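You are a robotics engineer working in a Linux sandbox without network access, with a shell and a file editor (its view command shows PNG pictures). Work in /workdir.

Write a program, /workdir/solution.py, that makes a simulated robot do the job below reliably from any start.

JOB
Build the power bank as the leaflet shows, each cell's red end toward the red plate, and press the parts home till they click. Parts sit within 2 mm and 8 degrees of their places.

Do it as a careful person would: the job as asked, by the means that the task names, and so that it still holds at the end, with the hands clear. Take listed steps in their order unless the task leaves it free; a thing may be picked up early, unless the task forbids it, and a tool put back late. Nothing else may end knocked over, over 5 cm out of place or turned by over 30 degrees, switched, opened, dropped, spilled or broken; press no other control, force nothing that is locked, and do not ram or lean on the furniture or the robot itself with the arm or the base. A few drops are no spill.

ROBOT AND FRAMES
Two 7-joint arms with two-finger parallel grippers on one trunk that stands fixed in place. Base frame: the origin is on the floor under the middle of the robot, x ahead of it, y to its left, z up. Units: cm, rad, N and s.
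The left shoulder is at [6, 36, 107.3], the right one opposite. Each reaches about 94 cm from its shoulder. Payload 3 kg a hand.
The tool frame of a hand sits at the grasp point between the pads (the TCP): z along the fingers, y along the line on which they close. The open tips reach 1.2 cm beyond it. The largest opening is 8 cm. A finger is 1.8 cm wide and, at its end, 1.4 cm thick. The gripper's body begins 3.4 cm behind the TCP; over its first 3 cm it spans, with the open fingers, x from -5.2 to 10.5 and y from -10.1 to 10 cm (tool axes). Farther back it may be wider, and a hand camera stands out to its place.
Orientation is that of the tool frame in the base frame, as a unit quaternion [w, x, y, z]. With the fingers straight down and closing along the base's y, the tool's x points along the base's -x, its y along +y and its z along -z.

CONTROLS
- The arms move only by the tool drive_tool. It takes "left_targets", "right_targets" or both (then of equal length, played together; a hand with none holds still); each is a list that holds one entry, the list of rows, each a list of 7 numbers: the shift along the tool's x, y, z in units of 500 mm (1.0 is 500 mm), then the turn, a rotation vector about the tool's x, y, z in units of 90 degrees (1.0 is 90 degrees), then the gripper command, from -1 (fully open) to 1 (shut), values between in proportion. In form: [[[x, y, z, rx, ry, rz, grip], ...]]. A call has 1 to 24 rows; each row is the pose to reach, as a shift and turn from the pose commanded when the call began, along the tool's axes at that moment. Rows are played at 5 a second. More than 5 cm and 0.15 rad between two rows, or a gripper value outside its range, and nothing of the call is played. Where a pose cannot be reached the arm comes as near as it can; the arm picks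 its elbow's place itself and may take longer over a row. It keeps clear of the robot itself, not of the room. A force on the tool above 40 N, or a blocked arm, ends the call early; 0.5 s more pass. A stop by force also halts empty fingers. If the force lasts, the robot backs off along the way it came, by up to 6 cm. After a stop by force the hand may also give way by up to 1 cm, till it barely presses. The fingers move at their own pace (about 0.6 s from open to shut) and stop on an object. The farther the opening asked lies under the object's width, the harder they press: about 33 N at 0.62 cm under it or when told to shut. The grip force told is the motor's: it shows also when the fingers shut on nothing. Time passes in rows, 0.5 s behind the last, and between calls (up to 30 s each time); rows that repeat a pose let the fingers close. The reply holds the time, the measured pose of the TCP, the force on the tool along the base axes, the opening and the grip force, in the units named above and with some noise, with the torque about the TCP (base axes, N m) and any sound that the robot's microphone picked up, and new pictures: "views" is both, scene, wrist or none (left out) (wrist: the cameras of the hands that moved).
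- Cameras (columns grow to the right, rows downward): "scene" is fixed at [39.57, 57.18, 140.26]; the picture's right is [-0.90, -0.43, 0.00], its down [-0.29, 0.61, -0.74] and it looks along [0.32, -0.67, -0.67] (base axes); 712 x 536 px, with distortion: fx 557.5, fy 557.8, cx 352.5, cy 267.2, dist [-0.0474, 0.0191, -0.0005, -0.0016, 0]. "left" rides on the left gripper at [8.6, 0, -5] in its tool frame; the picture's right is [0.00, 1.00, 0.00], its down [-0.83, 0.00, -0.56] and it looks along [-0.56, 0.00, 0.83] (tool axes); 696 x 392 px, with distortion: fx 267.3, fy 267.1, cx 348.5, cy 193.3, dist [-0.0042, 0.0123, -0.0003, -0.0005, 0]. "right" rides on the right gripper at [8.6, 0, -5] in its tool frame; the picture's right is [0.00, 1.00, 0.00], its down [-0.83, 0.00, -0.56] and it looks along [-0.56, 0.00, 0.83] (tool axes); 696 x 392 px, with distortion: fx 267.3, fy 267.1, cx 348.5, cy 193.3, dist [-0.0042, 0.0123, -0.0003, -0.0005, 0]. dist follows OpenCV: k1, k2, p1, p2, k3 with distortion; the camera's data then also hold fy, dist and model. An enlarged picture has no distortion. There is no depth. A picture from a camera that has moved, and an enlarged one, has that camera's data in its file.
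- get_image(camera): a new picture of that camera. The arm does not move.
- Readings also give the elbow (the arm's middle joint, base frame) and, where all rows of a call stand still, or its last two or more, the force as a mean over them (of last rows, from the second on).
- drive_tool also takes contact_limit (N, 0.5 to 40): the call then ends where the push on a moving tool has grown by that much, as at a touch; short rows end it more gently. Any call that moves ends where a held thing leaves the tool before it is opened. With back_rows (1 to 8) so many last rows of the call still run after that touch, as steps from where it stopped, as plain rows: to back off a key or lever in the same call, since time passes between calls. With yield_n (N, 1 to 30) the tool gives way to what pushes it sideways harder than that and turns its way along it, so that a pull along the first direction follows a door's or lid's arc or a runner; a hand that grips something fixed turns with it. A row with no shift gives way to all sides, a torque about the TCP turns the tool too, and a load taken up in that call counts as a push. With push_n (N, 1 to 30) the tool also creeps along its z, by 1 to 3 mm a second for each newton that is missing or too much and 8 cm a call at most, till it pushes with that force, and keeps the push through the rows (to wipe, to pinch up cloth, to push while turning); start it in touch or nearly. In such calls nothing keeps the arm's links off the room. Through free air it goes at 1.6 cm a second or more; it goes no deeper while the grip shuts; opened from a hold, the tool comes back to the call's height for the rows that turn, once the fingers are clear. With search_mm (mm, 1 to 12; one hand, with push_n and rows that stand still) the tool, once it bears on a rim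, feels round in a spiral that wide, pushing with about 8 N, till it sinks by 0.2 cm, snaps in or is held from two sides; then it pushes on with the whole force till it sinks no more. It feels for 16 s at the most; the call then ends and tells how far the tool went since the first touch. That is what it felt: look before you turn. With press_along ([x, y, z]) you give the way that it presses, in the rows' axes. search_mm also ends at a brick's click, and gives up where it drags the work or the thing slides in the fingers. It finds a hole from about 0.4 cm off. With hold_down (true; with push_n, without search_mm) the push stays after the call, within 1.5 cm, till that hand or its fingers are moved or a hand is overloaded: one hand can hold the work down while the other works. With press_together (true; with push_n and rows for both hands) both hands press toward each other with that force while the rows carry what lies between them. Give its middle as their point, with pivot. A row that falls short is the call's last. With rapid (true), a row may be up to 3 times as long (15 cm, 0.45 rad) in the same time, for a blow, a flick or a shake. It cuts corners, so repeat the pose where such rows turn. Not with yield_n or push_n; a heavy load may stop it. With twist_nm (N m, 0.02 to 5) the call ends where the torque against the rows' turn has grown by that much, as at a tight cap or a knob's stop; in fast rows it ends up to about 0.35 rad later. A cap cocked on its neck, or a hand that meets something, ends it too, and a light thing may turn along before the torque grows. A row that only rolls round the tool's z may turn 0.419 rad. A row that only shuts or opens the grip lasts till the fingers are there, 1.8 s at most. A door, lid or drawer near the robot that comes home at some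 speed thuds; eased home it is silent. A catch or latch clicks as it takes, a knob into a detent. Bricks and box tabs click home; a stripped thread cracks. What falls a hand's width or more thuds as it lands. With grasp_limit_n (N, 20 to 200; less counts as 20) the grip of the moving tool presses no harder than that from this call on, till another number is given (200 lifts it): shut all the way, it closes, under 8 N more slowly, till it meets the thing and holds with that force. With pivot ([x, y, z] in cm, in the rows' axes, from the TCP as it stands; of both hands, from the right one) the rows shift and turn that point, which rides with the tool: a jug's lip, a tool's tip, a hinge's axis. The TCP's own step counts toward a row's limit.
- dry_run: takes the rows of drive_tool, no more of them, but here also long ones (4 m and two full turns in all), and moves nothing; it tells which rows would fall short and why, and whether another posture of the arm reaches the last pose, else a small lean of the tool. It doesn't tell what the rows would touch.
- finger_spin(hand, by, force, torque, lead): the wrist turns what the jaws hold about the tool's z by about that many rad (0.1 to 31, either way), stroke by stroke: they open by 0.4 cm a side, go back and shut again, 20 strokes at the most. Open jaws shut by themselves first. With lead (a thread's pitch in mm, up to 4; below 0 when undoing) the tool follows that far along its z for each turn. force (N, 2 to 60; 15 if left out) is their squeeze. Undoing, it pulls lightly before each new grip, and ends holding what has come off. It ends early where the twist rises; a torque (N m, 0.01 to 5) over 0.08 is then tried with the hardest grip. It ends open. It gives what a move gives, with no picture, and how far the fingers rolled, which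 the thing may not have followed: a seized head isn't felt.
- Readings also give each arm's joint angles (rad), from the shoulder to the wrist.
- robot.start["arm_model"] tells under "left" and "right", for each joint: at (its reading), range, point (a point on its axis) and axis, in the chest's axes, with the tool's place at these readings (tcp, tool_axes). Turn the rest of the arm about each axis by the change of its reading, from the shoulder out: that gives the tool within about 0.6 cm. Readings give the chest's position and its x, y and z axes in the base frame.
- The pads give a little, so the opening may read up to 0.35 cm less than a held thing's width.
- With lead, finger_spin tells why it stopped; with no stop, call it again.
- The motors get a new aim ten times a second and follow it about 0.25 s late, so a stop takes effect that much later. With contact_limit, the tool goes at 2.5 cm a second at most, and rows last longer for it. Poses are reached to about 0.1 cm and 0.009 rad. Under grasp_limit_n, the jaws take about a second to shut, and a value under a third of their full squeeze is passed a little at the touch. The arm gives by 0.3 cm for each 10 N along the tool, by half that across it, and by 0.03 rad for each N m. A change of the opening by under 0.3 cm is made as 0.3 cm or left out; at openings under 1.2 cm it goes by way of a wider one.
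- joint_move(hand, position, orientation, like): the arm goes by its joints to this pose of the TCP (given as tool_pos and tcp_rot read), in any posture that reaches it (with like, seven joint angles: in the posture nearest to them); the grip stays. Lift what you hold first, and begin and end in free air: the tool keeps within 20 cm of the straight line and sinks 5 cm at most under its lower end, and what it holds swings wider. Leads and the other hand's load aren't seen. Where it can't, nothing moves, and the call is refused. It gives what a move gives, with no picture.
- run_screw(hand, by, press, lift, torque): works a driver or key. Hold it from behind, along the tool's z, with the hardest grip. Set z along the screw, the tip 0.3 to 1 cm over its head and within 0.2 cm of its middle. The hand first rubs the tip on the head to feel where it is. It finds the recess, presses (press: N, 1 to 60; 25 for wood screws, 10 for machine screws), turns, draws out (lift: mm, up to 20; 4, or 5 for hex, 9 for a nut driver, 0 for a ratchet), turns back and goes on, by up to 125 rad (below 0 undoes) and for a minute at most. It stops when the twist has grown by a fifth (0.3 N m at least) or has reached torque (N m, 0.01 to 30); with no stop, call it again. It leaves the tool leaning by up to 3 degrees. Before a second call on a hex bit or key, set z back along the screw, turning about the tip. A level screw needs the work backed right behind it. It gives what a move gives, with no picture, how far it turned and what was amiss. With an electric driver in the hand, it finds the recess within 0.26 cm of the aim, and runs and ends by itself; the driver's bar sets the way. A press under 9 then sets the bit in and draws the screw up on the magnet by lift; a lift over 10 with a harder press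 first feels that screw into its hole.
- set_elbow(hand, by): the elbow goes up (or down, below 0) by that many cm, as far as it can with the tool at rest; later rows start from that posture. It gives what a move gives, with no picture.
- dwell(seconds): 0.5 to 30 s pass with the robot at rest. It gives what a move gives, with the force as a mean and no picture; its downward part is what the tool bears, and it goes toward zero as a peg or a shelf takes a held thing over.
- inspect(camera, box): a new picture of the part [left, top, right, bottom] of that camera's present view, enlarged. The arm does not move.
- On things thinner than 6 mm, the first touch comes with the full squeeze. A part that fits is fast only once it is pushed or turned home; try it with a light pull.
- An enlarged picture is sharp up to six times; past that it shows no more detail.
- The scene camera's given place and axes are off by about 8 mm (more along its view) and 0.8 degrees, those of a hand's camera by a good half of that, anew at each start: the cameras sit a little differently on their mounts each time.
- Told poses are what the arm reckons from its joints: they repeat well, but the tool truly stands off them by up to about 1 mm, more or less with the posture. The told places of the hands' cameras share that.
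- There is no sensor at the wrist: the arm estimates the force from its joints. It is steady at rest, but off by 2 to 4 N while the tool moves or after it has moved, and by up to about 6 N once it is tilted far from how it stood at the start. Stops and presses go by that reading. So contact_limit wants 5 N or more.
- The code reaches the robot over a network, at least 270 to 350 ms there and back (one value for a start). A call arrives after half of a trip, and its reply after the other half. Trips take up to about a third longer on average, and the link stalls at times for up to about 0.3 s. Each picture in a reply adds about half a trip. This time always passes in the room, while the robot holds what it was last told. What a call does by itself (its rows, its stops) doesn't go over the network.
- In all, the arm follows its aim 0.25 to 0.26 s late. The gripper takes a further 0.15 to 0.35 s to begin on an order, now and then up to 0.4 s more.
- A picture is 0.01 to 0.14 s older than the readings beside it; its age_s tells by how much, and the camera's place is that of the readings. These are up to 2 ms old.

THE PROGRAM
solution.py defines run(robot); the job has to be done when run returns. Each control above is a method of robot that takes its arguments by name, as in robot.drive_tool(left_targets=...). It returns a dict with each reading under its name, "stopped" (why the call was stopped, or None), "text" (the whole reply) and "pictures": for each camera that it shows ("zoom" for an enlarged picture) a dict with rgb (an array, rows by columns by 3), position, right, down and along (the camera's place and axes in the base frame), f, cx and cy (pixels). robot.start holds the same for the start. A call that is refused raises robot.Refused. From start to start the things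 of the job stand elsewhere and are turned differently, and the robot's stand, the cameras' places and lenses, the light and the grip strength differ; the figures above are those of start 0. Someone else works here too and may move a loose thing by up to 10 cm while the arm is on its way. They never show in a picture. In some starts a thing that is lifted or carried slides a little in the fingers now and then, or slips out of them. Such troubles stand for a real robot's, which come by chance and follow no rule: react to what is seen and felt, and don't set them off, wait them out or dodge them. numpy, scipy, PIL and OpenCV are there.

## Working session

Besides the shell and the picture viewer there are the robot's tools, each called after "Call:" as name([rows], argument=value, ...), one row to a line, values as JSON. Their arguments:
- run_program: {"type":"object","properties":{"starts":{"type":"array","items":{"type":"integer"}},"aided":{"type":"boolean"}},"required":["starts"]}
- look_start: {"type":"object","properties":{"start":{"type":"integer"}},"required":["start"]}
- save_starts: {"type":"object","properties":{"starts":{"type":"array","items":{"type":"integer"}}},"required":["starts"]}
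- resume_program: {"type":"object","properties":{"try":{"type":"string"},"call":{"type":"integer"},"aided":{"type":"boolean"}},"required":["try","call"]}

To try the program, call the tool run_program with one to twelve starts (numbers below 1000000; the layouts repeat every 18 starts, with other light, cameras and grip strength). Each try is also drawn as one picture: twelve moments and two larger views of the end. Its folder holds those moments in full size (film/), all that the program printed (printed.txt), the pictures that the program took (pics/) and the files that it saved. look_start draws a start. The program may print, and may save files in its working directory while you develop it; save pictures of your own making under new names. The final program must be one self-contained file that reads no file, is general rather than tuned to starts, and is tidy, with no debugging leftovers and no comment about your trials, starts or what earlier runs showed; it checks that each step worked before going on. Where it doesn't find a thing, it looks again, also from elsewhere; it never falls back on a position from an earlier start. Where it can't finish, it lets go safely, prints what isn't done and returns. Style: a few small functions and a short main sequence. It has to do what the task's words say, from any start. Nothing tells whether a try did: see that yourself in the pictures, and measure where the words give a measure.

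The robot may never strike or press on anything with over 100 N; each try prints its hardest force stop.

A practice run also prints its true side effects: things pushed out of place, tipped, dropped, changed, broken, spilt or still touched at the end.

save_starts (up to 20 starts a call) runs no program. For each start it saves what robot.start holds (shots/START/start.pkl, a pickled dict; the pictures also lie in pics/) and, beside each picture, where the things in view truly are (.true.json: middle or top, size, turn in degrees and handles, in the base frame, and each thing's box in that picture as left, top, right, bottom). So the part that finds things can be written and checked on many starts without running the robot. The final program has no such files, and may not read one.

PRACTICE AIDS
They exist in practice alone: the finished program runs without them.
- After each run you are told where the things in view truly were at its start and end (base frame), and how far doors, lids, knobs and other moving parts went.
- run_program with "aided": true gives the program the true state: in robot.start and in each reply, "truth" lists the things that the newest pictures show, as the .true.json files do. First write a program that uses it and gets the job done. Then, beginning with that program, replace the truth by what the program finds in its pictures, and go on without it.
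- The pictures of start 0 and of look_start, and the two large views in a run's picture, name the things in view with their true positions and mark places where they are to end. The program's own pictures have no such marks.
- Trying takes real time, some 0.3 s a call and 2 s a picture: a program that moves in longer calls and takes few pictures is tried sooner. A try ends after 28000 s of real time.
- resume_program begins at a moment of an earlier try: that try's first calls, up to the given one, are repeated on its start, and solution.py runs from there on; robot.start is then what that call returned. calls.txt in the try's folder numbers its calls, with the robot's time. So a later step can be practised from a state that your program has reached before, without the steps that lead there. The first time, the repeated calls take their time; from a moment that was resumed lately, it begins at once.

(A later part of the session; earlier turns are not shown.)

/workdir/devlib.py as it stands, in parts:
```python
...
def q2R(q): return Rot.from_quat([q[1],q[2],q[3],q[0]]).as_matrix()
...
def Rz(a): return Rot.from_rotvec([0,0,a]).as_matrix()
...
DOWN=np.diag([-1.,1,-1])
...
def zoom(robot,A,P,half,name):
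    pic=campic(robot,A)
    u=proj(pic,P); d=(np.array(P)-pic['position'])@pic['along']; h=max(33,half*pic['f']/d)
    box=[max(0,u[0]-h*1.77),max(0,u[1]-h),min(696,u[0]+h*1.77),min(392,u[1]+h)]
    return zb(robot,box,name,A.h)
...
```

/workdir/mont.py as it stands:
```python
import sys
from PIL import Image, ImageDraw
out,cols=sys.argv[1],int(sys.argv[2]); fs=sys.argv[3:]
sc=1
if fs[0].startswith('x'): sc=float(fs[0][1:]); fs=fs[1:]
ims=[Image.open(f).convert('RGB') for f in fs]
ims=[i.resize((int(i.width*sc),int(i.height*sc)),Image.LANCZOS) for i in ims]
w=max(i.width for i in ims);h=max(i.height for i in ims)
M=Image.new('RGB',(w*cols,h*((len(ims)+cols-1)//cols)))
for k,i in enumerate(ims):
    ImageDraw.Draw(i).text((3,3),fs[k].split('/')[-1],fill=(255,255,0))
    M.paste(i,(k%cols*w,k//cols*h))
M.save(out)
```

View /workdir/pics/p1.png

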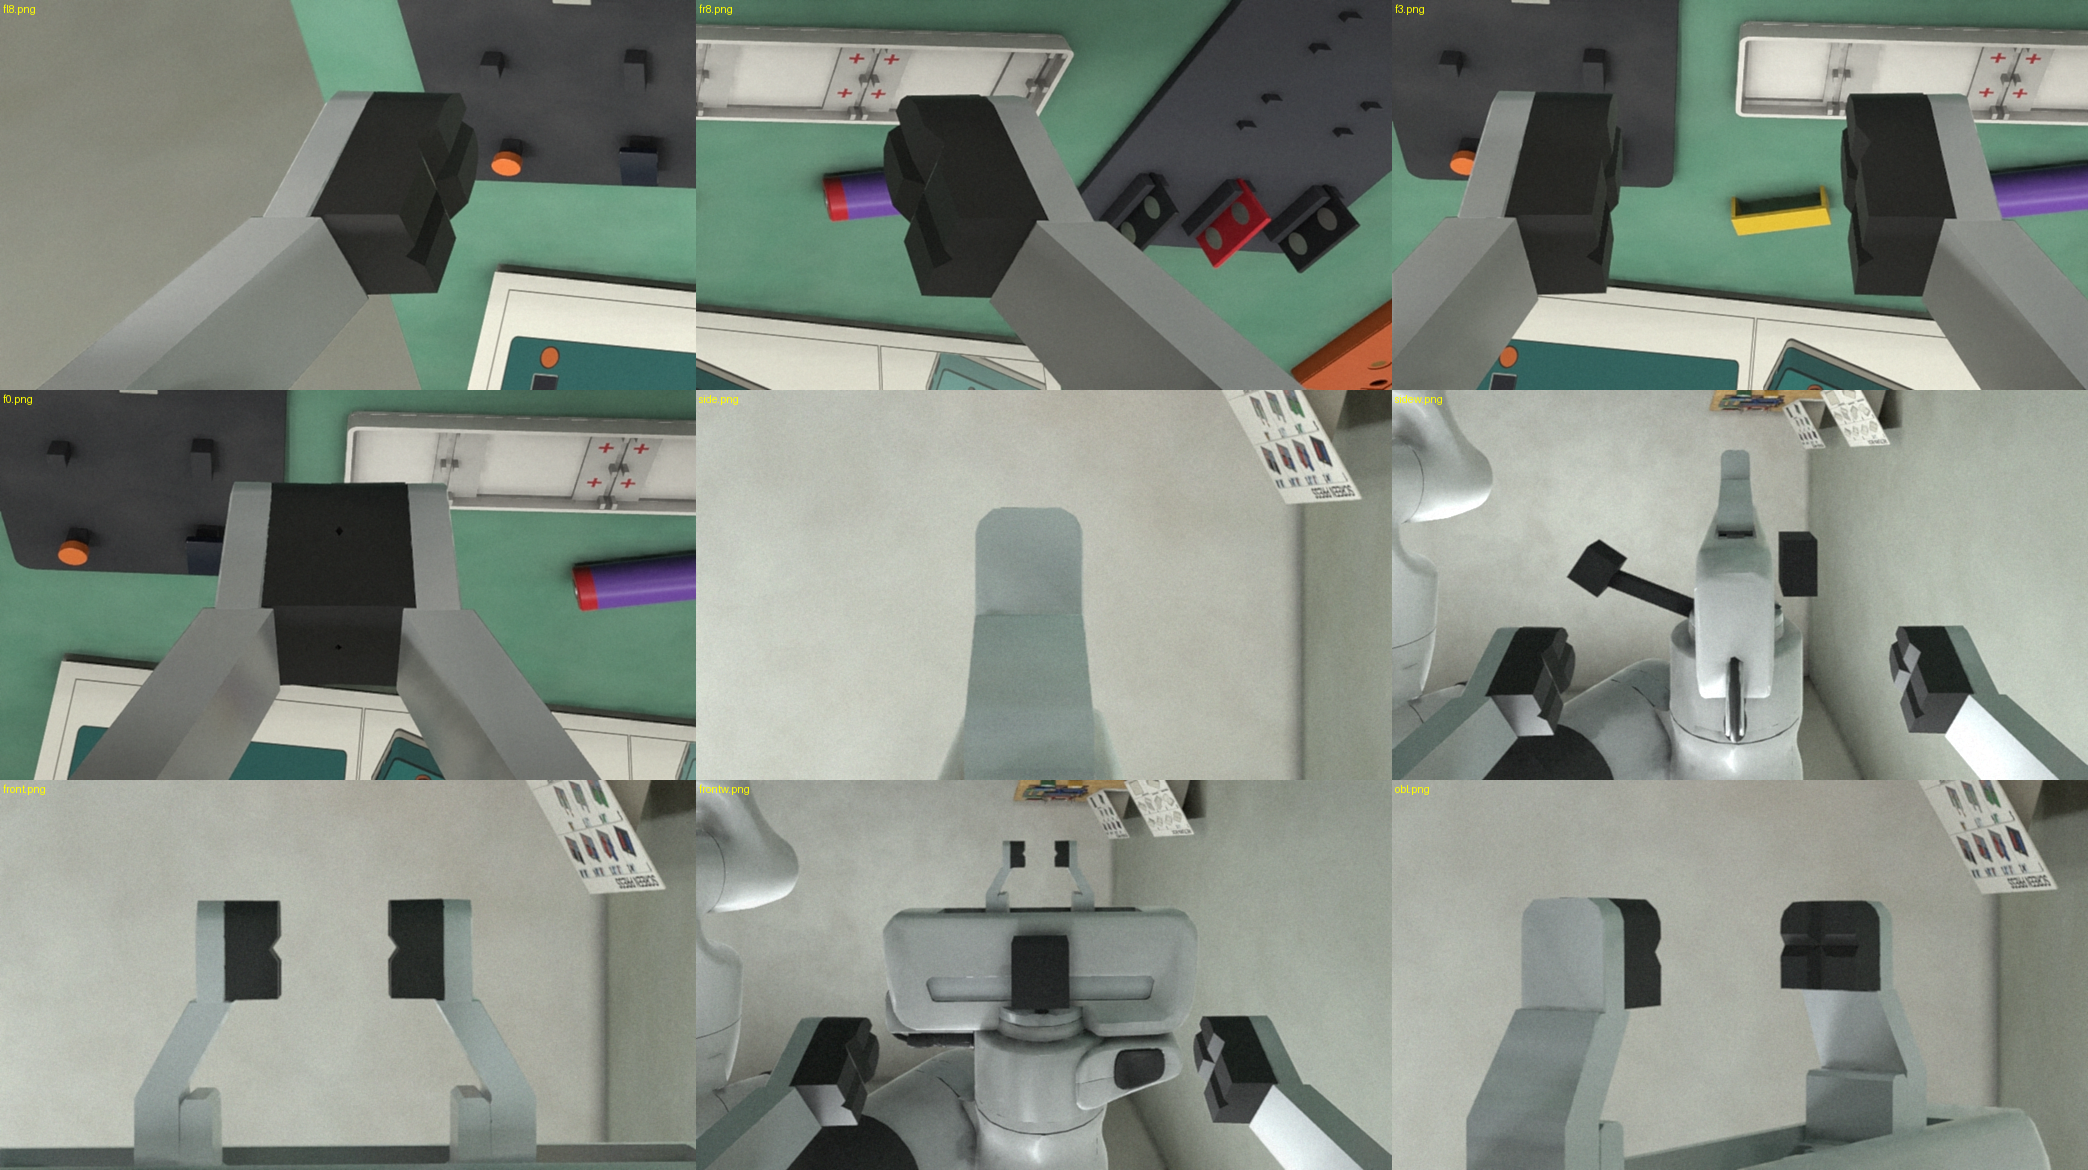

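```bash
cd /workdir; python3 mont.py pics/p1.png 4 x0.72 $(for i in 6 7 8 9 10 11 12 13 14 15 16 17; do echo shots/$i/pics/000_scene.png; done); python3 - <<'E'
import pickle,numpy as np
from devlib import *
for n,pts in dict(side=[(280,222),(385,222),(280,140),(385,140),(305,117),(362,117),(268,385),(398,385)],front=[(280,121),(389,120),(224,121),(444,120),(196,121),(471,120),(280,219),(224,220),(196,220),(135,318),(180,318),(220,318),(135,368),(535,318)],sidew=[(176,187),(206,150),(234,167),(204,206),(388,142),(425,142),(425,206),(305,172),(380,172),(325,148),(362,148),(281,236),(410,236),(343,60)],frontw=[(188,145),(205,130),(480,130),(500,145),(316,156),(372,156),(485,290),(195,260)]).items():
    p=pickle.load(open(f'runs/005_start1/{n}.pkl','rb')); r=p['reply']; R=q2R(r['right_tcp_rot']); t=np.array(r['right_tool_pos'])
    print(n,p['f'],r['right_finger_gap'])
    off={'side':2.45,'front':0.88}.get(n,0)
    for u,v in pts:
        d=p['along']+p['right']*(u-p['cx'])/p['f']+p['down']*(v-p['cy'])/p['f']
        P=p['position']+d*((t[1]-off-p['position'][1])/d[1]); print('  ',(u,v),np.round(R.T@(P-t),2),end='')
    print()
E
```

```text
Traceback (most recent call last):
  File "<stdin>", line 4, in <module>
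KeyError: 'right_tcp_rot'
```

View /workdir/pics/p1.png

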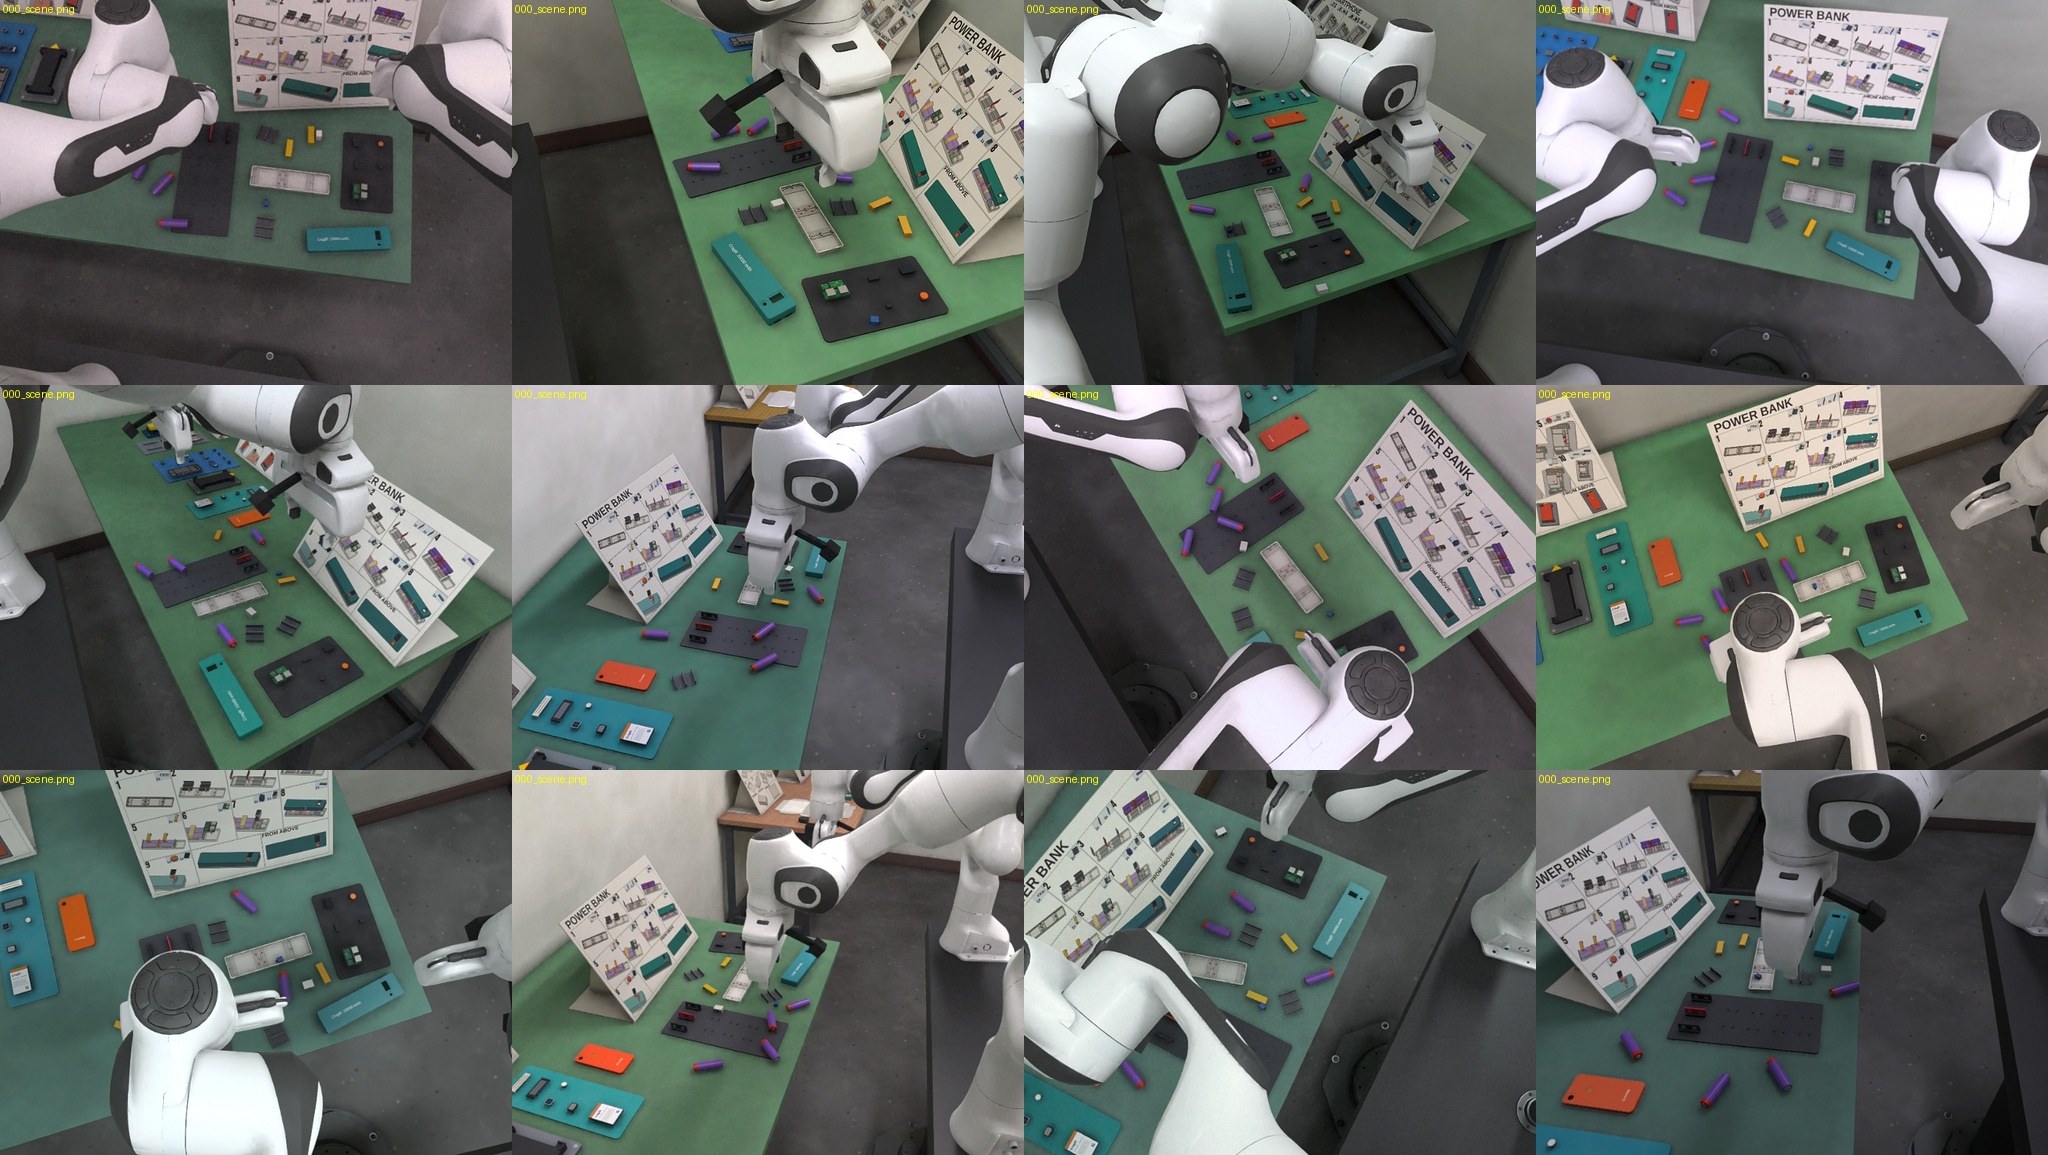

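```bash
cd /workdir
python3 - <<'E'
import pickle,numpy as np
from devlib import *
for n,pts in dict(side=[(280,222),(385,222),(280,140),(385,140),(305,117),(362,117),(268,385),(398,385)],front=[(280,121),(389,120),(224,121),(444,120),(196,121),(471,120),(280,219),(224,220),(196,220),(135,318),(180,318),(220,318),(135,368),(535,318)],sidew=[(176,187),(206,150),(234,167),(204,206),(388,142),(425,142),(425,206),(305,172),(380,172),(325,148),(362,148),(281,236),(410,236),(343,60)],frontw=[(188,145),(205,130),(480,130),(500,145),(316,156),(372,156),(485,290),(195,260)]).items():
    p=pickle.load(open(f'runs/005_start1/{n}.pkl','rb')); R=DOWN if 'side' in n else Rz(np.pi/2)@DOWN; t=np.array([50,-10,105])
    print(n,p['f'],p['reply'].keys())
    off={'side':2.45,'front':0.88}.get(n,0)
    for u,v in pts:
        d=p['along']+p['right']*(u-p['cx'])/p['f']+p['down']*(v-p['cy'])/p['f']
        P=p['position']+d*((t[1]+off-p['position'][1])/d[1]); print('  ',(u,v),np.round(R.T@(P-t),2),end='')
    print()
E
mkdir -p src; cat > src/a_geometry.py <<'E'
"""Builds the power bank of the leaflet with two arms and their hand cameras. Lengths in cm, angles in rad."""
import itertools
from dataclasses import dataclass, field

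import cv2
import numpy as np
from scipy import ndimage
from scipy.spatial.transform import Rotation

PI = np.pi
X, Y, Z = np.eye(3)


# ---------------------------------------------------------------- poses (4 x 4 matrices)

def shift(x=0.0, y=0.0, z=0.0):
    pose = np.eye(4)
    pose[:3, 3] = x, y, z
    return pose


def turn(rotvec):
    pose = np.eye(4)
    pose[:3, :3] = cv2.Rodrigues(np.asarray(rotvec, float))[0]
    return pose


def inverse(pose):
    return np.linalg.inv(pose)


def apply(pose, points):
    return np.asarray(points, float) @ pose[:3, :3].T + pose[:3, 3]


def rotvec(pose):
    return Rotation.from_matrix(pose[:3, :3]).as_rotvec()


def nudged(pose, change):
    """The pose shifted by change[:3] and turned about its own origin by change[3:], both in the outer frame."""
    result = turn(change[3:6]) @ pose
    result[:3, 3] = pose[:3, 3] + change[:3]
    return result


def heading(vector):
    return np.arctan2(vector[1], vector[0])


def unit(vectors):
    return vectors / (np.linalg.norm(vectors, axis=-1, keepdims=True) + 1e-12)


# ---------------------------------------------------------------- shapes

@dataclass
class Shape:
    """Edge samples to match in pictures, and the convex solids that can hide them.

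    An edge row holds: point on the axis of its rounding, tangent, the two face normals, radius, number of its solid.
    A solid is a list of planes (normal, offset). A negative radius marks the inner corner of a recess.
    """
    edges: np.ndarray
    solids: list

    def __add__(self, other):
        edges = other.edges.copy()
        edges[edges[:, 13] >= 0, 13] += len(self.solids)
        return Shape(np.vstack([self.edges, edges]), self.solids + other.solids)

    def moved(self, pose):
        edges = self.edges.copy()
        edges[:, :12] = (edges[:, :12].reshape(-1, 3) @ pose[:3, :3].T).reshape(-1, 12)
        edges[:, :3] += pose[:3, 3]
        return Shape(edges, [planes @ inverse(pose) for planes in self.solids])

    def unmarked(self):
        return Shape(self.edges[:0], self.solids)

    def hides(self, points, eye, owner=-1):
        hidden = np.zeros(len(points), bool)
        for number, planes in enumerate(self.solids):
            here = points @ planes[:, :3].T + planes[:, 3] + 0.004
            rate = (eye - points) @ planes[:, :3].T + 1e-12
            enter = np.where(rate < 0, -here / rate, 0).max(1, initial=0)
            leave = np.where(rate > 0, -here / rate, 1).min(1, initial=1)
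            hidden |= (enter < leave) & (owner != number)
        return hidden

    def seen_from(self, eye):
        """Points and tangents of the visible edges, and which of them lie on an outline."""
        centre, tangent, first, second = (self.edges[:, k:k + 3] for k in (0, 3, 6, 9))
        radius = self.edges[:, 12]
        sight = unit(eye - centre)
        a, b = (first * sight).sum(1), (second * sight).sum(1)
        outline = (a * b < 0) & (radius >= 0)
        crease = (a > 0) & (b > 0) & (radius < 0.09)
        outward = unit(np.where(outline[:, None], abs(b)[:, None] * first + abs(a)[:, None] * second, first + second))
        points = centre + abs(radius)[:, None] * outward
        keep = np.flatnonzero(outline | crease)
        keep = keep[~self.hides(points[keep], eye, self.edges[keep, 13])]
        return points[keep], tangent[keep], outline[keep]


def join(shapes):
    return sum(shapes, Shape(np.zeros((0, 14)), []))


def edge_rows(centre, tangent, first, second, radius, solid):
    columns = np.broadcast_arrays(centre, tangent, first, second)
    return np.hstack(list(columns) + [np.tile([radius, solid], (len(centre), 1))])


def spread(length, step=0.12):
    """Evenly spaced offsets from the middle of a length."""
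    count = int(round(length / step))
    return (np.arange(count) + 0.5 - count / 2) * length / max(count, 1)


def contour(length, width, corner):
    """Points and outward normals round a rectangle with rounded corners."""
    inner = np.array([length / 2 - corner, width / 2 - corner, 0])
    points, normals = [], []
    for side, along in ((X, Y), (Y, -X), (-X, -Y), (-Y, X)):
        for offset in spread(2 * abs(inner @ along)):
            points.append(inner * side + corner * side + offset * along)
            normals.append(side)
        for offset in spread(corner * PI / 2 if corner > 0.09 else 0):
            normals.append(np.cos(PI / 4 + offset / corner) * side + np.sin(PI / 4 + offset / corner) * along)
            points.append(inner * (side + along) + corner * normals[-1])
    return np.array(points), np.array(normals)


def block(length, width, low, high, x=0.0, y=0.0, corner=0.0, bevel=0.02):
    """An upright prism with rounded corners and slightly rounded rims."""
    corner = max(corner, bevel)
    points, normals = contour(length, width, corner)
    rows = [edge_rows(points - bevel * (normals + cap) + level * Z, np.cross(Z, normals), normals, cap, bevel, 0)
            for level, cap in ((high, Z), (low, -Z))]
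    inner = np.array([length / 2 - corner, width / 2 - corner, 0])
    heights = (low + high) / 2 + spread(high - low - 2 * bevel)
    rows += [edge_rows(inner * (a + b) + heights[:, None] * Z, Z, a, b, corner, 0) for a in (X, -X) for b in (Y, -Y)]
    sides = [np.cos(a) * X + np.sin(a) * Y for a in np.linspace(0, 2 * PI, 16 if corner > 0.2 else 4, endpoint=False)]
    planes = [[*side, -abs(side) @ inner - corner] for side in sides] + [[*Z, -high], [*-Z, low]]
    return Shape(np.vstack(rows), [np.array(planes)]).moved(shift(x, y))


def mark(length, width, level, x=0.0, y=0.0, corner=0.0):
    """An outline on a level face."""
    points, normals = contour(length, width, corner)
    return Shape(edge_rows(points + [x, y, level], np.cross(Z, normals), Z, Z, 0, -1), [])


def recess(length, width, low, high, x=0.0, y=0.0, corner=0.0):
    """The rim of a hollow and the foot of its walls."""
    points, normals = contour(length, width, corner)
    foot = Shape(edge_rows(points + [x, y, low], np.cross(Z, normals), -normals, Z, -1e-6, -1), [])
    return mark(length, width, high, x, y, corner) + foot

E
cat > src/c_picture.py <<'E'

# ---------------------------------------------------------------- pictures and edge matching

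class Picture:
    """A hand camera's picture, with the camera's pose as told by the robot."""

    def __init__(self, data, correction=np.eye(4)):
        self.rgb = np.asarray(data["rgb"], np.float32)
        self.focal = np.array([data["f"], data.get("fy", data["f"])])
        self.centre = np.array([data["cx"], data["cy"]])
        if "dist" in data:
            matrix = np.array([[self.focal[0], 0, self.centre[0]], [0, self.focal[1], self.centre[1]], [0, 0, 1]])
            self.rgb = cv2.undistort(self.rgb, matrix, np.asarray(data["dist"], float))
        self.told = shift(*data["position"])
        self.told[:3, :3] = Rotation.from_matrix(np.array([data["right"], data["down"], data["along"]]).T).as_matrix()
        self.pose = self.told @ correction
        self.smooth = cv2.GaussianBlur(20 * np.sqrt(self.rgb + 15), (0, 0), 0.9)
        self.grain = 0.15 + np.median(np.linalg.norm(np.gradient(self.smooth[::3], axis=1), axis=2))

    def pixels(self, points):
        """Pixels of points given in the camera's frame."""
        return points[..., :2] / np.maximum(points[..., 2:], 0.1) * self.focal + self.centre

    def project(self, points):
        return self.pixels(apply(inverse(self.pose), points))

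    def on_level(self, pixels, level):
        """Where the rays through these pixels meet a level plane."""
        flat = (np.asarray(pixels, float) - self.centre) / self.focal
        rays = np.concatenate([flat, np.ones_like(flat[..., :1])], -1) @ self.pose[:3, :3].T
        return self.pose[:3, 3] + rays * (level - self.pose[2, 3]) / np.minimum(rays[..., 2:], -1e-3)

    def inside(self, pixels, margin=3):
        return ((pixels > margin) & (pixels < np.array(self.rgb.shape[1::-1]) - 1 - margin)).all(-1)

    def sample(self, image, pixels):
        grid = pixels.reshape(len(pixels), -1, 2).astype(np.float32)
        values = cv2.remap(image, grid, None, cv2.INTER_LINEAR, borderMode=cv2.BORDER_REPLICATE)
        return values.reshape(pixels.shape[:-1] + image.shape[2:])


class Edges:
    """The visible edge points of a shape in a picture, with the picture's contrast across each of them."""

    def __init__(self, picture, shape, in_camera, reach, cover=None, most=900):
        eye = inverse(in_camera)[:3, 3]
        points, tangents, outline = shape.seen_from(eye)
        keep = np.flatnonzero(picture.inside(picture.pixels(apply(in_camera, points))))
        keep = keep[::1 + len(keep) // most]
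        if cover is not None:
            keep = keep[~cover.hides(apply(in_camera, points[keep]), np.zeros(3))]
        self.picture, self.points, self.outline, self.reach = picture, points[keep], outline[keep], int(reach)
        self.pixels = picture.pixels(apply(in_camera, self.points))
        along = unit(picture.pixels(apply(in_camera, self.points + 0.01 * tangents[keep])) - self.pixels)
        self.normals = along[:, ::-1] * [1, -1]
        self.contrast = np.zeros((0, 2 * self.reach + 3))
        if len(keep):
            line = self.pixels[:, None] + np.arange(-self.reach - 2, self.reach + 3)[:, None] * self.normals[:, None]
            strips = [picture.sample(picture.smooth, line + side * along[:, None]) for side in (-3, -1.5, 0, 1.5, 3)]
            profile = np.mean(strips, 0)
            across = np.linalg.norm(profile[:, 2:] - profile[:, :-2], axis=2) / 2
            lengthwise = np.linalg.norm(strips[-1] - strips[0], axis=2)[:, 1:-1] / 6
            self.contrast = np.sqrt(np.maximum(across ** 2 - 2 * lengthwise ** 2, 0)) / picture.grain

    def offsets(self, in_camera):
        """How many pixels each point moves across its edge if the shape has that pose."""
        return ((self.picture.pixels(apply(in_camera, self.points)) - self.pixels) * self.normals).sum(1)

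    def nearest(self):
        """For each point the offset of the likeliest edge in the picture, and a weight."""
        before, middle, after = self.contrast[:, :-2], self.contrast[:, 1:-1], self.contrast[:, 2:]
        steps = np.arange(-self.reach, self.reach + 1)
        peaks = (middle >= before) & (middle > after) & (middle > 1.8)
        merit = peaks * np.sqrt(middle) * np.exp(-(steps / self.reach) ** 2)
        best = np.arange(len(merit)), merit.argmax(1)
        bend = np.minimum(before[best] - 2 * middle[best] + after[best], -1e-6)
        weight = peaks[best] * np.minimum(middle[best] / 6, 1) * np.where(self.outline, 1, 0.6)
        return steps[best[1]] + np.clip((before[best] - after[best]) / (2 * bend), -0.5, 0.5), weight


def jacobian(function, at):
    here = function(at)
    return here, np.array([(function(at + step) - here) / 1e-4 for step in 1e-4 * np.eye(len(at))]).T


def align(views, poses_of, leeway, reaches=(6, 4, 3, 2), start=None):
    """Finds the numbers for which poses_of(numbers) lays the shapes of the views on the edges of their pictures.

    A view is (picture, shape, cover); poses_of gives each shape's pose in its camera; leeway is each number's prior.
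    """
    leeway = np.asarray(leeway, float)
    numbers = np.zeros(len(leeway)) if start is None else np.array(start, float)
    for reach in reaches:
        edges = [Edges(picture, shape, pose, reach, cover) for (picture, shape, cover), pose in zip(views, poses_of(numbers))]
        wanted, weight = np.hstack([each.nearest() for each in edges])
        _, slopes = jacobian(lambda at: np.hstack([e.offsets(pose) for e, pose in zip(edges, poses_of(at))]), numbers)
        step = np.zeros(len(numbers))
        for scale in np.geomspace(reach / 2, max(0.7, reach / 6), 6):
            trust = weight / (1 + ((slopes @ step - wanted) / scale) ** 2) ** 2 / 9
            step = np.linalg.solve(slopes.T * trust @ slopes + np.diag(leeway ** -2),
                                   slopes.T @ (trust * wanted) - numbers / leeway ** 2)
        numbers = numbers + step
    return numbers

E
cat > dev.py <<'E'
import json,glob,os
for f in sorted(glob.glob('/workdir/src/[a-c]_*.py')): exec(open(f).read())
np.set_printoptions(precision=3,suppress=True,linewidth=170)
def load(path,corr=np.eye(4)):
    d=json.load(open(path[:-4]+'.json')); d['rgb']=cv2.imread(path)[:,:,::-1]
    p=Picture(d,corr); p.path=path; return p
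def draw(pic,items,scale=1,gain=1.0):
    im=np.clip(255*(pic.rgb/255)**(1/gain),0,255).astype(np.uint8)[:,:,::-1].copy()
    im=cv2.resize(im,None,fx=scale,fy=scale,interpolation=cv2.INTER_CUBIC)
    for shape,T,*cover in items:
        e=Edges(pic,shape,T,2,cover[0] if cover else None,most=3000)
        if not len(e.points): continue
        o,w=e.nearest()
        for u,oo,ww in zip(e.pixels,o,w):
            c=(0,255,0) if ww>0 and abs(oo)<1 else ((0,255,255) if ww>0 else (255,0,255))
            q=np.round((u+.5)*scale-.5).astype(int); cv2.rectangle(im,tuple(q.tolist()),tuple((q+(scale>1)).tolist()),c,-1)
    return im
def montage(ims,cols,path):
    h=max(i.shape[0] for i in ims);w=max(i.shape[1] for i in ims)
    M=np.zeros((h*((len(ims)+cols-1)//cols),w*cols,3),np.uint8)
    for k,i in enumerate(ims): M[k//cols*h:k//cols*h+i.shape[0],k%cols*w:k%cols*w+i.shape[1]]=i
    cv2.imwrite(path,M)
E
cat > m0.py <<'E'
from dev import *
names=[l.split()[0] for l in open('runs/004_start4/printed.txt') if 'times' in l]
P={n:load(f) for n,f in zip(names,sorted(glob.glob('runs/004_start4/pics/*zoom.png')))}
def pt(n,u,v,T,z):
    p=P[n];h,w=p.rgb.shape[:2]
    return apply(inverse(T),p.on_level([w-1-u,h-1-v],T[2,3]+z))[:2]
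if __name__=='__main__':
  T=shift(56.2,4.3,73.57)@turn(Z*np.radians(3))
  for n,l in [('casea0',[(335,19,.8),(335,28,.8),(240,200,.8),(248,200,.8),(445,200,.8),(437,200,.8),(340,172,.7),(340,179,.7),(340,191,.7),(340,197,.7),(335,175,.7),(347,175,.7),(259,179,.7),(422,173,.7),(340,245,.3),(340,42,.3),(256,100,.3),(420,100,.3)]),('caseb0',[(309,42,.3),(397,38,.3),(311,99,.3),(400,95,.3),(297,42,.3),(321,42,.3),(350,12,.3),(355,126,.3),(362,294,.3),(367,348,.7),(367,370,.7),(354,58,.7),(354,78,.7),(367,384,.8),(367,375,.8)])]:
    for u,v,z in l: print(n,(u,v,z),pt(n,u,v,T,z))
E
python3 m0.py
```

```text
side 1574.5 dict_keys(['stopped', 'text', '5.89 times; it has an f, cx and cy of its own'])
   (280, 222) [ 1.16  2.45 -1.2 ]   (385, 222) [-0.56  2.45 -1.2 ]   (280, 140) [1.16 2.45 0.14]   (385, 140) [-0.55  2.45  0.14]   (305, 117) [0.75 2.45 0.51]   (362, 117) [-0.18  2.45  0.51]   (268, 385) [ 1.35  2.45 -3.86]   (398, 385) [-0.77  2.45 -3.86]
front 1574.5 dict_keys(['stopped', 'text', '5.89 times; it has an f, cx and cy of its own'])
   (280, 121) [-0.88  1.23  0.48]   (389, 120) [-0.88 -0.66  0.49]   (224, 121) [-0.88  2.2   0.47]   (444, 120) [-0.88 -1.61  0.5 ]   (196, 121) [-0.88  2.69  0.47]   (471, 120) [-0.88 -2.08  0.5 ]   (280, 219) [-0.88  1.23 -1.22]   (224, 220) [-0.88  2.2  -1.24]   (196, 220) [-0.88  2.69 -1.24]   (135, 318) [-0.88  3.74 -2.94]   (180, 318) [-0.88  2.96 -2.94]   (220, 318) [-0.88  2.27 -2.94]   (135, 368) [-0.88  3.74 -3.81]   (535, 318) [-0.88 -3.19 -2.94]
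sidew 427.0 dict_keys(['stopped', 'text', '1.60 times; it has an f, cx and cy of its own'])
   (176, 187) [11.35  0.   -7.84]   (206, 150) [ 9.37  0.   -5.4 ]   (234, 167) [ 7.53  0.   -6.52]   (204, 206) [ 9.5   0.   -9.09]   (388, 142) [-2.63  0.   -4.86]   (425, 142) [-5.07  0.   -4.86]   (425, 206) [-5.07  0.   -9.09]   (305, 172) [ 2.85  0.   -6.84]   (380, 172) [-2.1   0.   -6.84]   (325, 148) [ 1.53  0.   -5.26]   (362, 148) [-0.91  0.   -5.26]   (281, 236) [  4.43   0.   -11.07]   (410, 236) [ -4.09   0.   -11.07]   (343, 60) [0.35 0.   0.55]
frontw 427.0 dict_keys(['stopped', 'text', '1.60 times; it has an f, cx and cy of its own'])
   (188, 145) [ 0.   10.56 -5.07]   (205, 130) [ 0.    9.44 -4.08]   (480, 130) [-0.   -8.7  -4.07]   (500, 145) [ -0.   -10.02  -5.06]   (316, 156) [ 0.    2.12 -5.79]   (372, 156) [-0.   -1.57 -5.79]   (485, 290) [ -0.    -9.04 -14.63]   (195, 260) [  0.    10.1  -12.65]
casea0 (335, 19, 0.8) [ 9.442 -0.283]
casea0 (335, 28, 0.8) [ 9.204 -0.271]
casea0 (240, 200, 0.8) [4.869 2.302]
casea0 (248, 200, 0.8) [4.859 2.104]
casea0 (445, 200, 0.8) [ 4.602 -2.766]
casea0 (437, 200, 0.8) [ 4.613 -2.568]
casea0 (340, 172, 0.7) [ 5.488 -0.208]
casea0 (340, 179, 0.7) [ 5.308 -0.199]
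casea0 (340, 191, 0.7) [ 5.001 -0.183]
casea0 (340, 197, 0.7) [ 4.848 -0.175]
casea0 (335, 175, 0.7) [ 5.417 -0.079]
casea0 (347, 175, 0.7) [ 5.402 -0.378]
casea0 (259, 179, 0.7) [5.414 1.818]
casea0 (422, 173, 0.7) [ 5.354 -2.249]
casea0 (340, 245, 0.3) [ 3.736 -0.114]
casea0 (340, 42, 0.3) [ 9.082 -0.385]
casea0 (256, 100, 0.3) [7.642 1.844]
casea0 (420, 100, 0.3) [ 7.42  -2.353]
caseb0 (309, 42, 0.3) [-1.099  0.973]
caseb0 (397, 38, 0.3) [-1.113 -1.272]
caseb0 (311, 99, 0.3) [-2.542  0.99 ]
caseb0 (400, 95, 0.3) [-2.558 -1.265]
caseb0 (297, 42, 0.3) [-1.083  1.278]
caseb0 (321, 42, 0.3) [-1.115  0.667]
caseb0 (350, 12, 0.3) [-0.387 -0.11 ]
caseb0 (355, 126, 0.3) [-3.275 -0.087]
caseb0 (362, 294, 0.3) [-7.391 -0.045]
caseb0 (367, 348, 0.7) [-8.566 -0.099]
caseb0 (367, 370, 0.7) [-9.076 -0.072]
caseb0 (354, 58, 0.7) [-1.575 -0.15 ]
caseb0 (354, 78, 0.7) [-2.071 -0.124]
caseb0 (367, 384, 0.8) [-9.366 -0.055]
caseb0 (367, 375, 0.8) [-9.159 -0.066]
```

```bash
cd /workdir; cat > models_dev.py <<'E'
from dev import *
def case(wall=.2,floor=.3,deep=.15,cor=.4,mid=-1.8,pitch=6.9,slot=.26,post=.18,postw=.3,posth=.7,posty=2.1,cx=.7,cy=1.1,cl=.6,cw=.14,rl=4.06,bx=7.3,bl=3.26,bw=4.06,H=.8,L=18.4,W=5.):
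    s=[block(L,W,0,H,corner=cor,bevel=0.0)]
    s[0].solids=[block(L,W,0,deep).solids[0]]
    s+=[recess(L-2*wall,W-2*wall,floor,H,corner=cor-wall)]
    s+=[block(L-.6,wall,0,H,y=k*(W-wall)/2).unmarked()+block(wall,W-.6,0,H,x=k*(L-wall)/2).unmarked() for k in(-1,1)]
    for k in(-1,1):
        r=recess(rl,W-2*wall,deep,floor,x=mid+k*pitch/2); r.edges=r.edges[abs(r.edges[:,4])>.9]; s.append(r)
        for j in(-1,1): s+=[mark(cl,cw,floor,mid+k*cx,j*cy),mark(cw,cl,floor,mid+k*cx,j*cy)]
    s.append(recess(bl,bw,deep,floor,x=bx))
    s+=[block(post,postw,floor,posth,mid+i*pitch+k*(slot+post)/2,j*posty,bevel=0) for i in(-1,0,1) for k in(-1,1) for j in(-1,0,1)]
    return join(s)
def cradle(L=4.,W=4.5,H=1.08,fl=.08,wall=.18,rib=.3,b=.04):
    return join([block(L,W,0,fl)]+[block(L,wall,fl,H,y=k*(W-wall)/2,bevel=b) for k in(-1,1)]+[block(L,rib,fl,H,bevel=b)])
def plate(t=.2,W=4.3,H=1.9,dy=1.1,dz=1.,d=.9,b=.04):
    return join([block(t,W,0,H,bevel=b)]+[mark(d,d,t/2,0,j*dy,d/2).moved(shift(z=dz)@turn(k*Y*PI/2)) for j in(-1,1) for k in(-1,1)])
def platerack(t=.2,W=4.3,H=1.9,dy=1.1,dz=1.,d=.9,b=.04,rw=.3,rl=3.9,rh=.55,rx=.3):
    return plate(t,W,H,dy,dz,d,b)+join([block(rw,rl,0,rh,k*rx) for k in(-1,1)])
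def clamp(L=1.4,W=4.5,H=1.12,top=.14,leg=.18,b=.03):
    return join([block(L,W,H-top,H,bevel=b)]+[block(L,leg,0,H-top,y=k*(W-leg)/2,bevel=b) for k in(-1,1)])
def meter(L=1.3,W=2.2,H=1.6,b=.06,dl=1.2,dw=2.1):
    return (block(L,W,0,H,bevel=b)+mark(dl,dw,H)).moved(shift(z=-H/2))
def switch(L=1.,H=1.3,b=.06,k=.5,K=1.6):
    return (block(L,L,0,H,bevel=b)+block(k,k,H,K,corner=k/2)).moved(shift(z=-.8))
def board(L=3.2,W=4.,t=.4,fl=1.83,fh=.55,ux=.9,uy=1.,ul=1.2,uw=1.35,H=1.1,mx=-.7,my=.65,ml=1.36,mw=2.26,sx=-.7,sy=-1.25,sl=1.06,c=.12):
    return join([block(L,W,0,t,corner=c,bevel=.03),block(fl,W,t,fh,(fl-L)/2,corner=c,bevel=0),recess(ml,mw,t,fh,mx,my),recess(sl,sl,t,fh,sx,sy)]+[block(ul,uw,t,H,ux,k*uy,bevel=.04) for k in(-1,1)])
def lid(L=18.4,W=5.,H=1.82,c=.4,wx=6.6,wy=.65,wl=1.66,ww=2.56,dp=.1,hl=1.2,hw=2.1,bx=6.6,by=-1.5,bd=1.26,hd=.6):
    return join([block(L,W,0,H,corner=c),recess(wl,ww,H-dp,H,wx,wy),mark(hl,hw,H-dp,wx,wy),recess(bd,bd,H-dp,H,bx,by,bd/2),mark(hd,hd,H-dp,bx,by,hd/2)])
def window(L=1.6,W=2.5,H=.25,b=.04,pl=.8,pw=1.9): return block(L,W,0,H,bevel=b,corner=.1)+block(pl,pw,-.7,0)
def button(D=1.2,H=.33,b=.03,pl=.7): return block(D,D,0,H,corner=D/2,bevel=b)+block(pl,pl,-.7,0)
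def cell(D=1.84,L=6.45,red=.8,nub=.7,nl=.06,b=.05):
    return join([block(D,D,-L/2,L/2-red,corner=D/2,bevel=b),block(D,D,L/2-red,L/2,corner=D/2,bevel=b),block(nub,nub,L/2,L/2+nl,corner=nub/2)]).moved(turn(Y*PI/2))
import inspect
from scipy.spatial import cKDTree
def fitdims(fn,pics,poses,free,fixed={},lee=.1,poselee=(.1,.005),reaches=(10,6,4,3,2,2,2),common=(.2,.05)):
    "poses: world pose of the shape per picture; each picture gets its own small pose error"
    d={k:v.default for k,v in inspect.signature(fn).parameters.items()}; d.update(fixed)
    free=[k for k in d if k not in fixed] if free is None else free
    d0=np.array([d[k] for k in free]); n=len(free)
    lw=np.r_[[lee]*n,[common[0]]*3,[common[1]]*3,([poselee[0]]*3+[poselee[1]]*3)*len(pics)]; x=np.zeros(len(lw))
    mk=lambda x:fn(**{**d,**dict(zip(free,d0+x[:n]))})
    ps=lambda x:[inverse(p.pose)@nudged(nudged(T,x[n:n+6]),x[n+6+6*i:n+12+6*i]) for i,(p,T) in enumerate(zip(pics,poses))]
    for reach in reaches:
        x[:n]+=np.random.randn(n)*1e-4
        sh=mk(x); E=[Edges(p,sh,T,reach,most=9999) for p,T in zip(pics,ps(x))]
        want,w=np.hstack([e.nearest() for e in E])
        _,J=jacobian(lambda a:np.hstack([e.offsets(T) for e,T in zip(E,ps(a))]),x)
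        for k in range(n):
            y=x.copy();y[k]+=1e-6;s2=mk(y);col=[]
            for e,T in zip(E,ps(x)):
                q=s2.seen_from(inverse(T)[:3,3])[0]; dd,ii=cKDTree(q).query(e.points)
                col.append(np.where(dd<1e-5,((e.picture.pixels(apply(T,q[ii]))-e.pixels)*e.normals).sum(1)/1e-6,0))
            J[:,k]=np.hstack(col)
        st=np.zeros(len(x))
        for sc in np.geomspace(reach/2,max(.7,reach/4),6):
            t=w/(1+((J@st-want)/sc)**2)**2/9
            st=np.linalg.solve(J.T*t@J+np.diag(lw**-2.),J.T@(t*want)-x/lw**2)
        x+=st
    sd=np.sqrt(np.diag(np.linalg.inv(J.T*t@J+np.diag(lw**-2.))))
    print(fn.__name__,', '.join(f'{k}={v:.3f}' + ('?' if s>.03 else '') for k,v,s in zip(free,d0+x[:n],sd)))
    print('  common',x[n:n+6],'per view',x[n+6:].reshape(-1,6)[:,:3].round(2).tolist())
    return [draw(p,[(mk(x),T)],gain=1.4) for p,T in zip(pics,ps(x))]
E
cat > m1.py <<'E'
from models_dev import *
from m0 import P
z=73.57
def at(x,y,zz,yaw): return shift(x,y,zz)@turn(Z*np.radians(yaw))
objs=dict(case=(case(),at(56.2,4.3,z,3),['casea0','casea1','casea2','caseb0','caseb1','caseb2']),
 clamp=(clamp(),at(59.6,-6.5,z,43),['clamp0','clamp1','clamp2']),
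 cradle=(cradle(),at(52.7,-7.2,z,-114),['cradle0','cradle1','cradle2']),
 board=(board(),at(48.4,-21.3,z+1.1,-83),['board0','board1','board2']),
 lid=(lid(),at(36.8,-19.3,z,-83),['lid0','lid1','lid2']),
 plate=(platerack(),at(57.7,18.1,z+.4,-86),['plates0','plates1','plates2']))
# hand-eye from clicked points
from scipy.optimize import least_squares
cl=[('caseb0',309,42,(-1.1,1.1,.3)),('caseb0',400,95,(-2.5,-1.1,.3)),('casea1',997-696,352,(-1.1,1.1,.3)),('caseb1',1091-696,127,(-2.5,-1.1,.3)),('casea2',1500-1392,212,(-1.1,1.1,.3)),('caseb2',1859-1392,212,(-2.5,-1.1,.3))]
cl=[(n,u,v,p,'case') for n,u,v,p in cl]+[('clamp0',461,49,(.7,-2.25,1.12),'clamp'),('clamp1',1170-696,76,(.7,-2.25,1.12),'clamp'),('clamp2',1922-1392,193,(.7,-2.25,1.12),'clamp')]
def f(x):
    r=[]
    for n,u,v,p,o in cl:
        h,w=P[n].rgb.shape[:2]
        r+=list(P[n].pixels(apply(inverse(P[n].told@nudged(np.eye(4),x))@objs[o][1],p))-[w-1-u,h-1-v])
    return np.r_[r,x[:3]*5,x[3:]*300]
s=least_squares(f,np.zeros(6)); print(s.x,s.fun)
views=[(P[n],o[0],None) for o in objs.values() for n in o[2]]
def poses(x): return [inverse(P[n].told@nudged(np.eye(4),x[:6]))@nudged(o[1],x[6+6*i:12+6*i]) for i,o in enumerate(objs.values()) for n in o[2]]
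x=align(views,poses,[.5]*3+[.01]*3+[.1,.1,.1,.003,.003,.02]*len(objs),(20,14,10,8,6,4,3,2),np.r_[s.x,np.zeros(6*len(objs))])
print(x.reshape(-1,6)); np.save('corr004.npy',x[:6])
montage([draw(v[0],[(v[1],T)],gain=1.4) for v,T in zip(views,poses(x))][::2]+[],3,'pics/p1.png')
E
python3 m1.py
```

```text
[-0.011  0.111  0.12   0.005  0.009 -0.009] [-1.611 -0.608  0.083  0.496 -1.596 -2.803  0.162 -1.676  2.898 -0.345  3.829  0.687 -3.113  2.901 -2.315  0.763  3.357 -1.219 -0.054  0.554  0.6    1.353  2.672 -2.745]
[[ 0.194  0.233  0.335  0.006 -0.002 -0.009]
 [ 0.122 -0.004  0.117 -0.001 -0.004  0.   ]
 [ 0.1    0.049  0.056 -0.    -0.001 -0.004]
 [ 0.094  0.033  0.027 -0.    -0.002 -0.004]
 [ 0.068  0.031  0.065  0.    -0.001  0.008]
 [ 0.07   0.023 -0.009 -0.002 -0.001  0.007]
 [ 0.     0.005  0.161  0.    -0.     0.006]]
```

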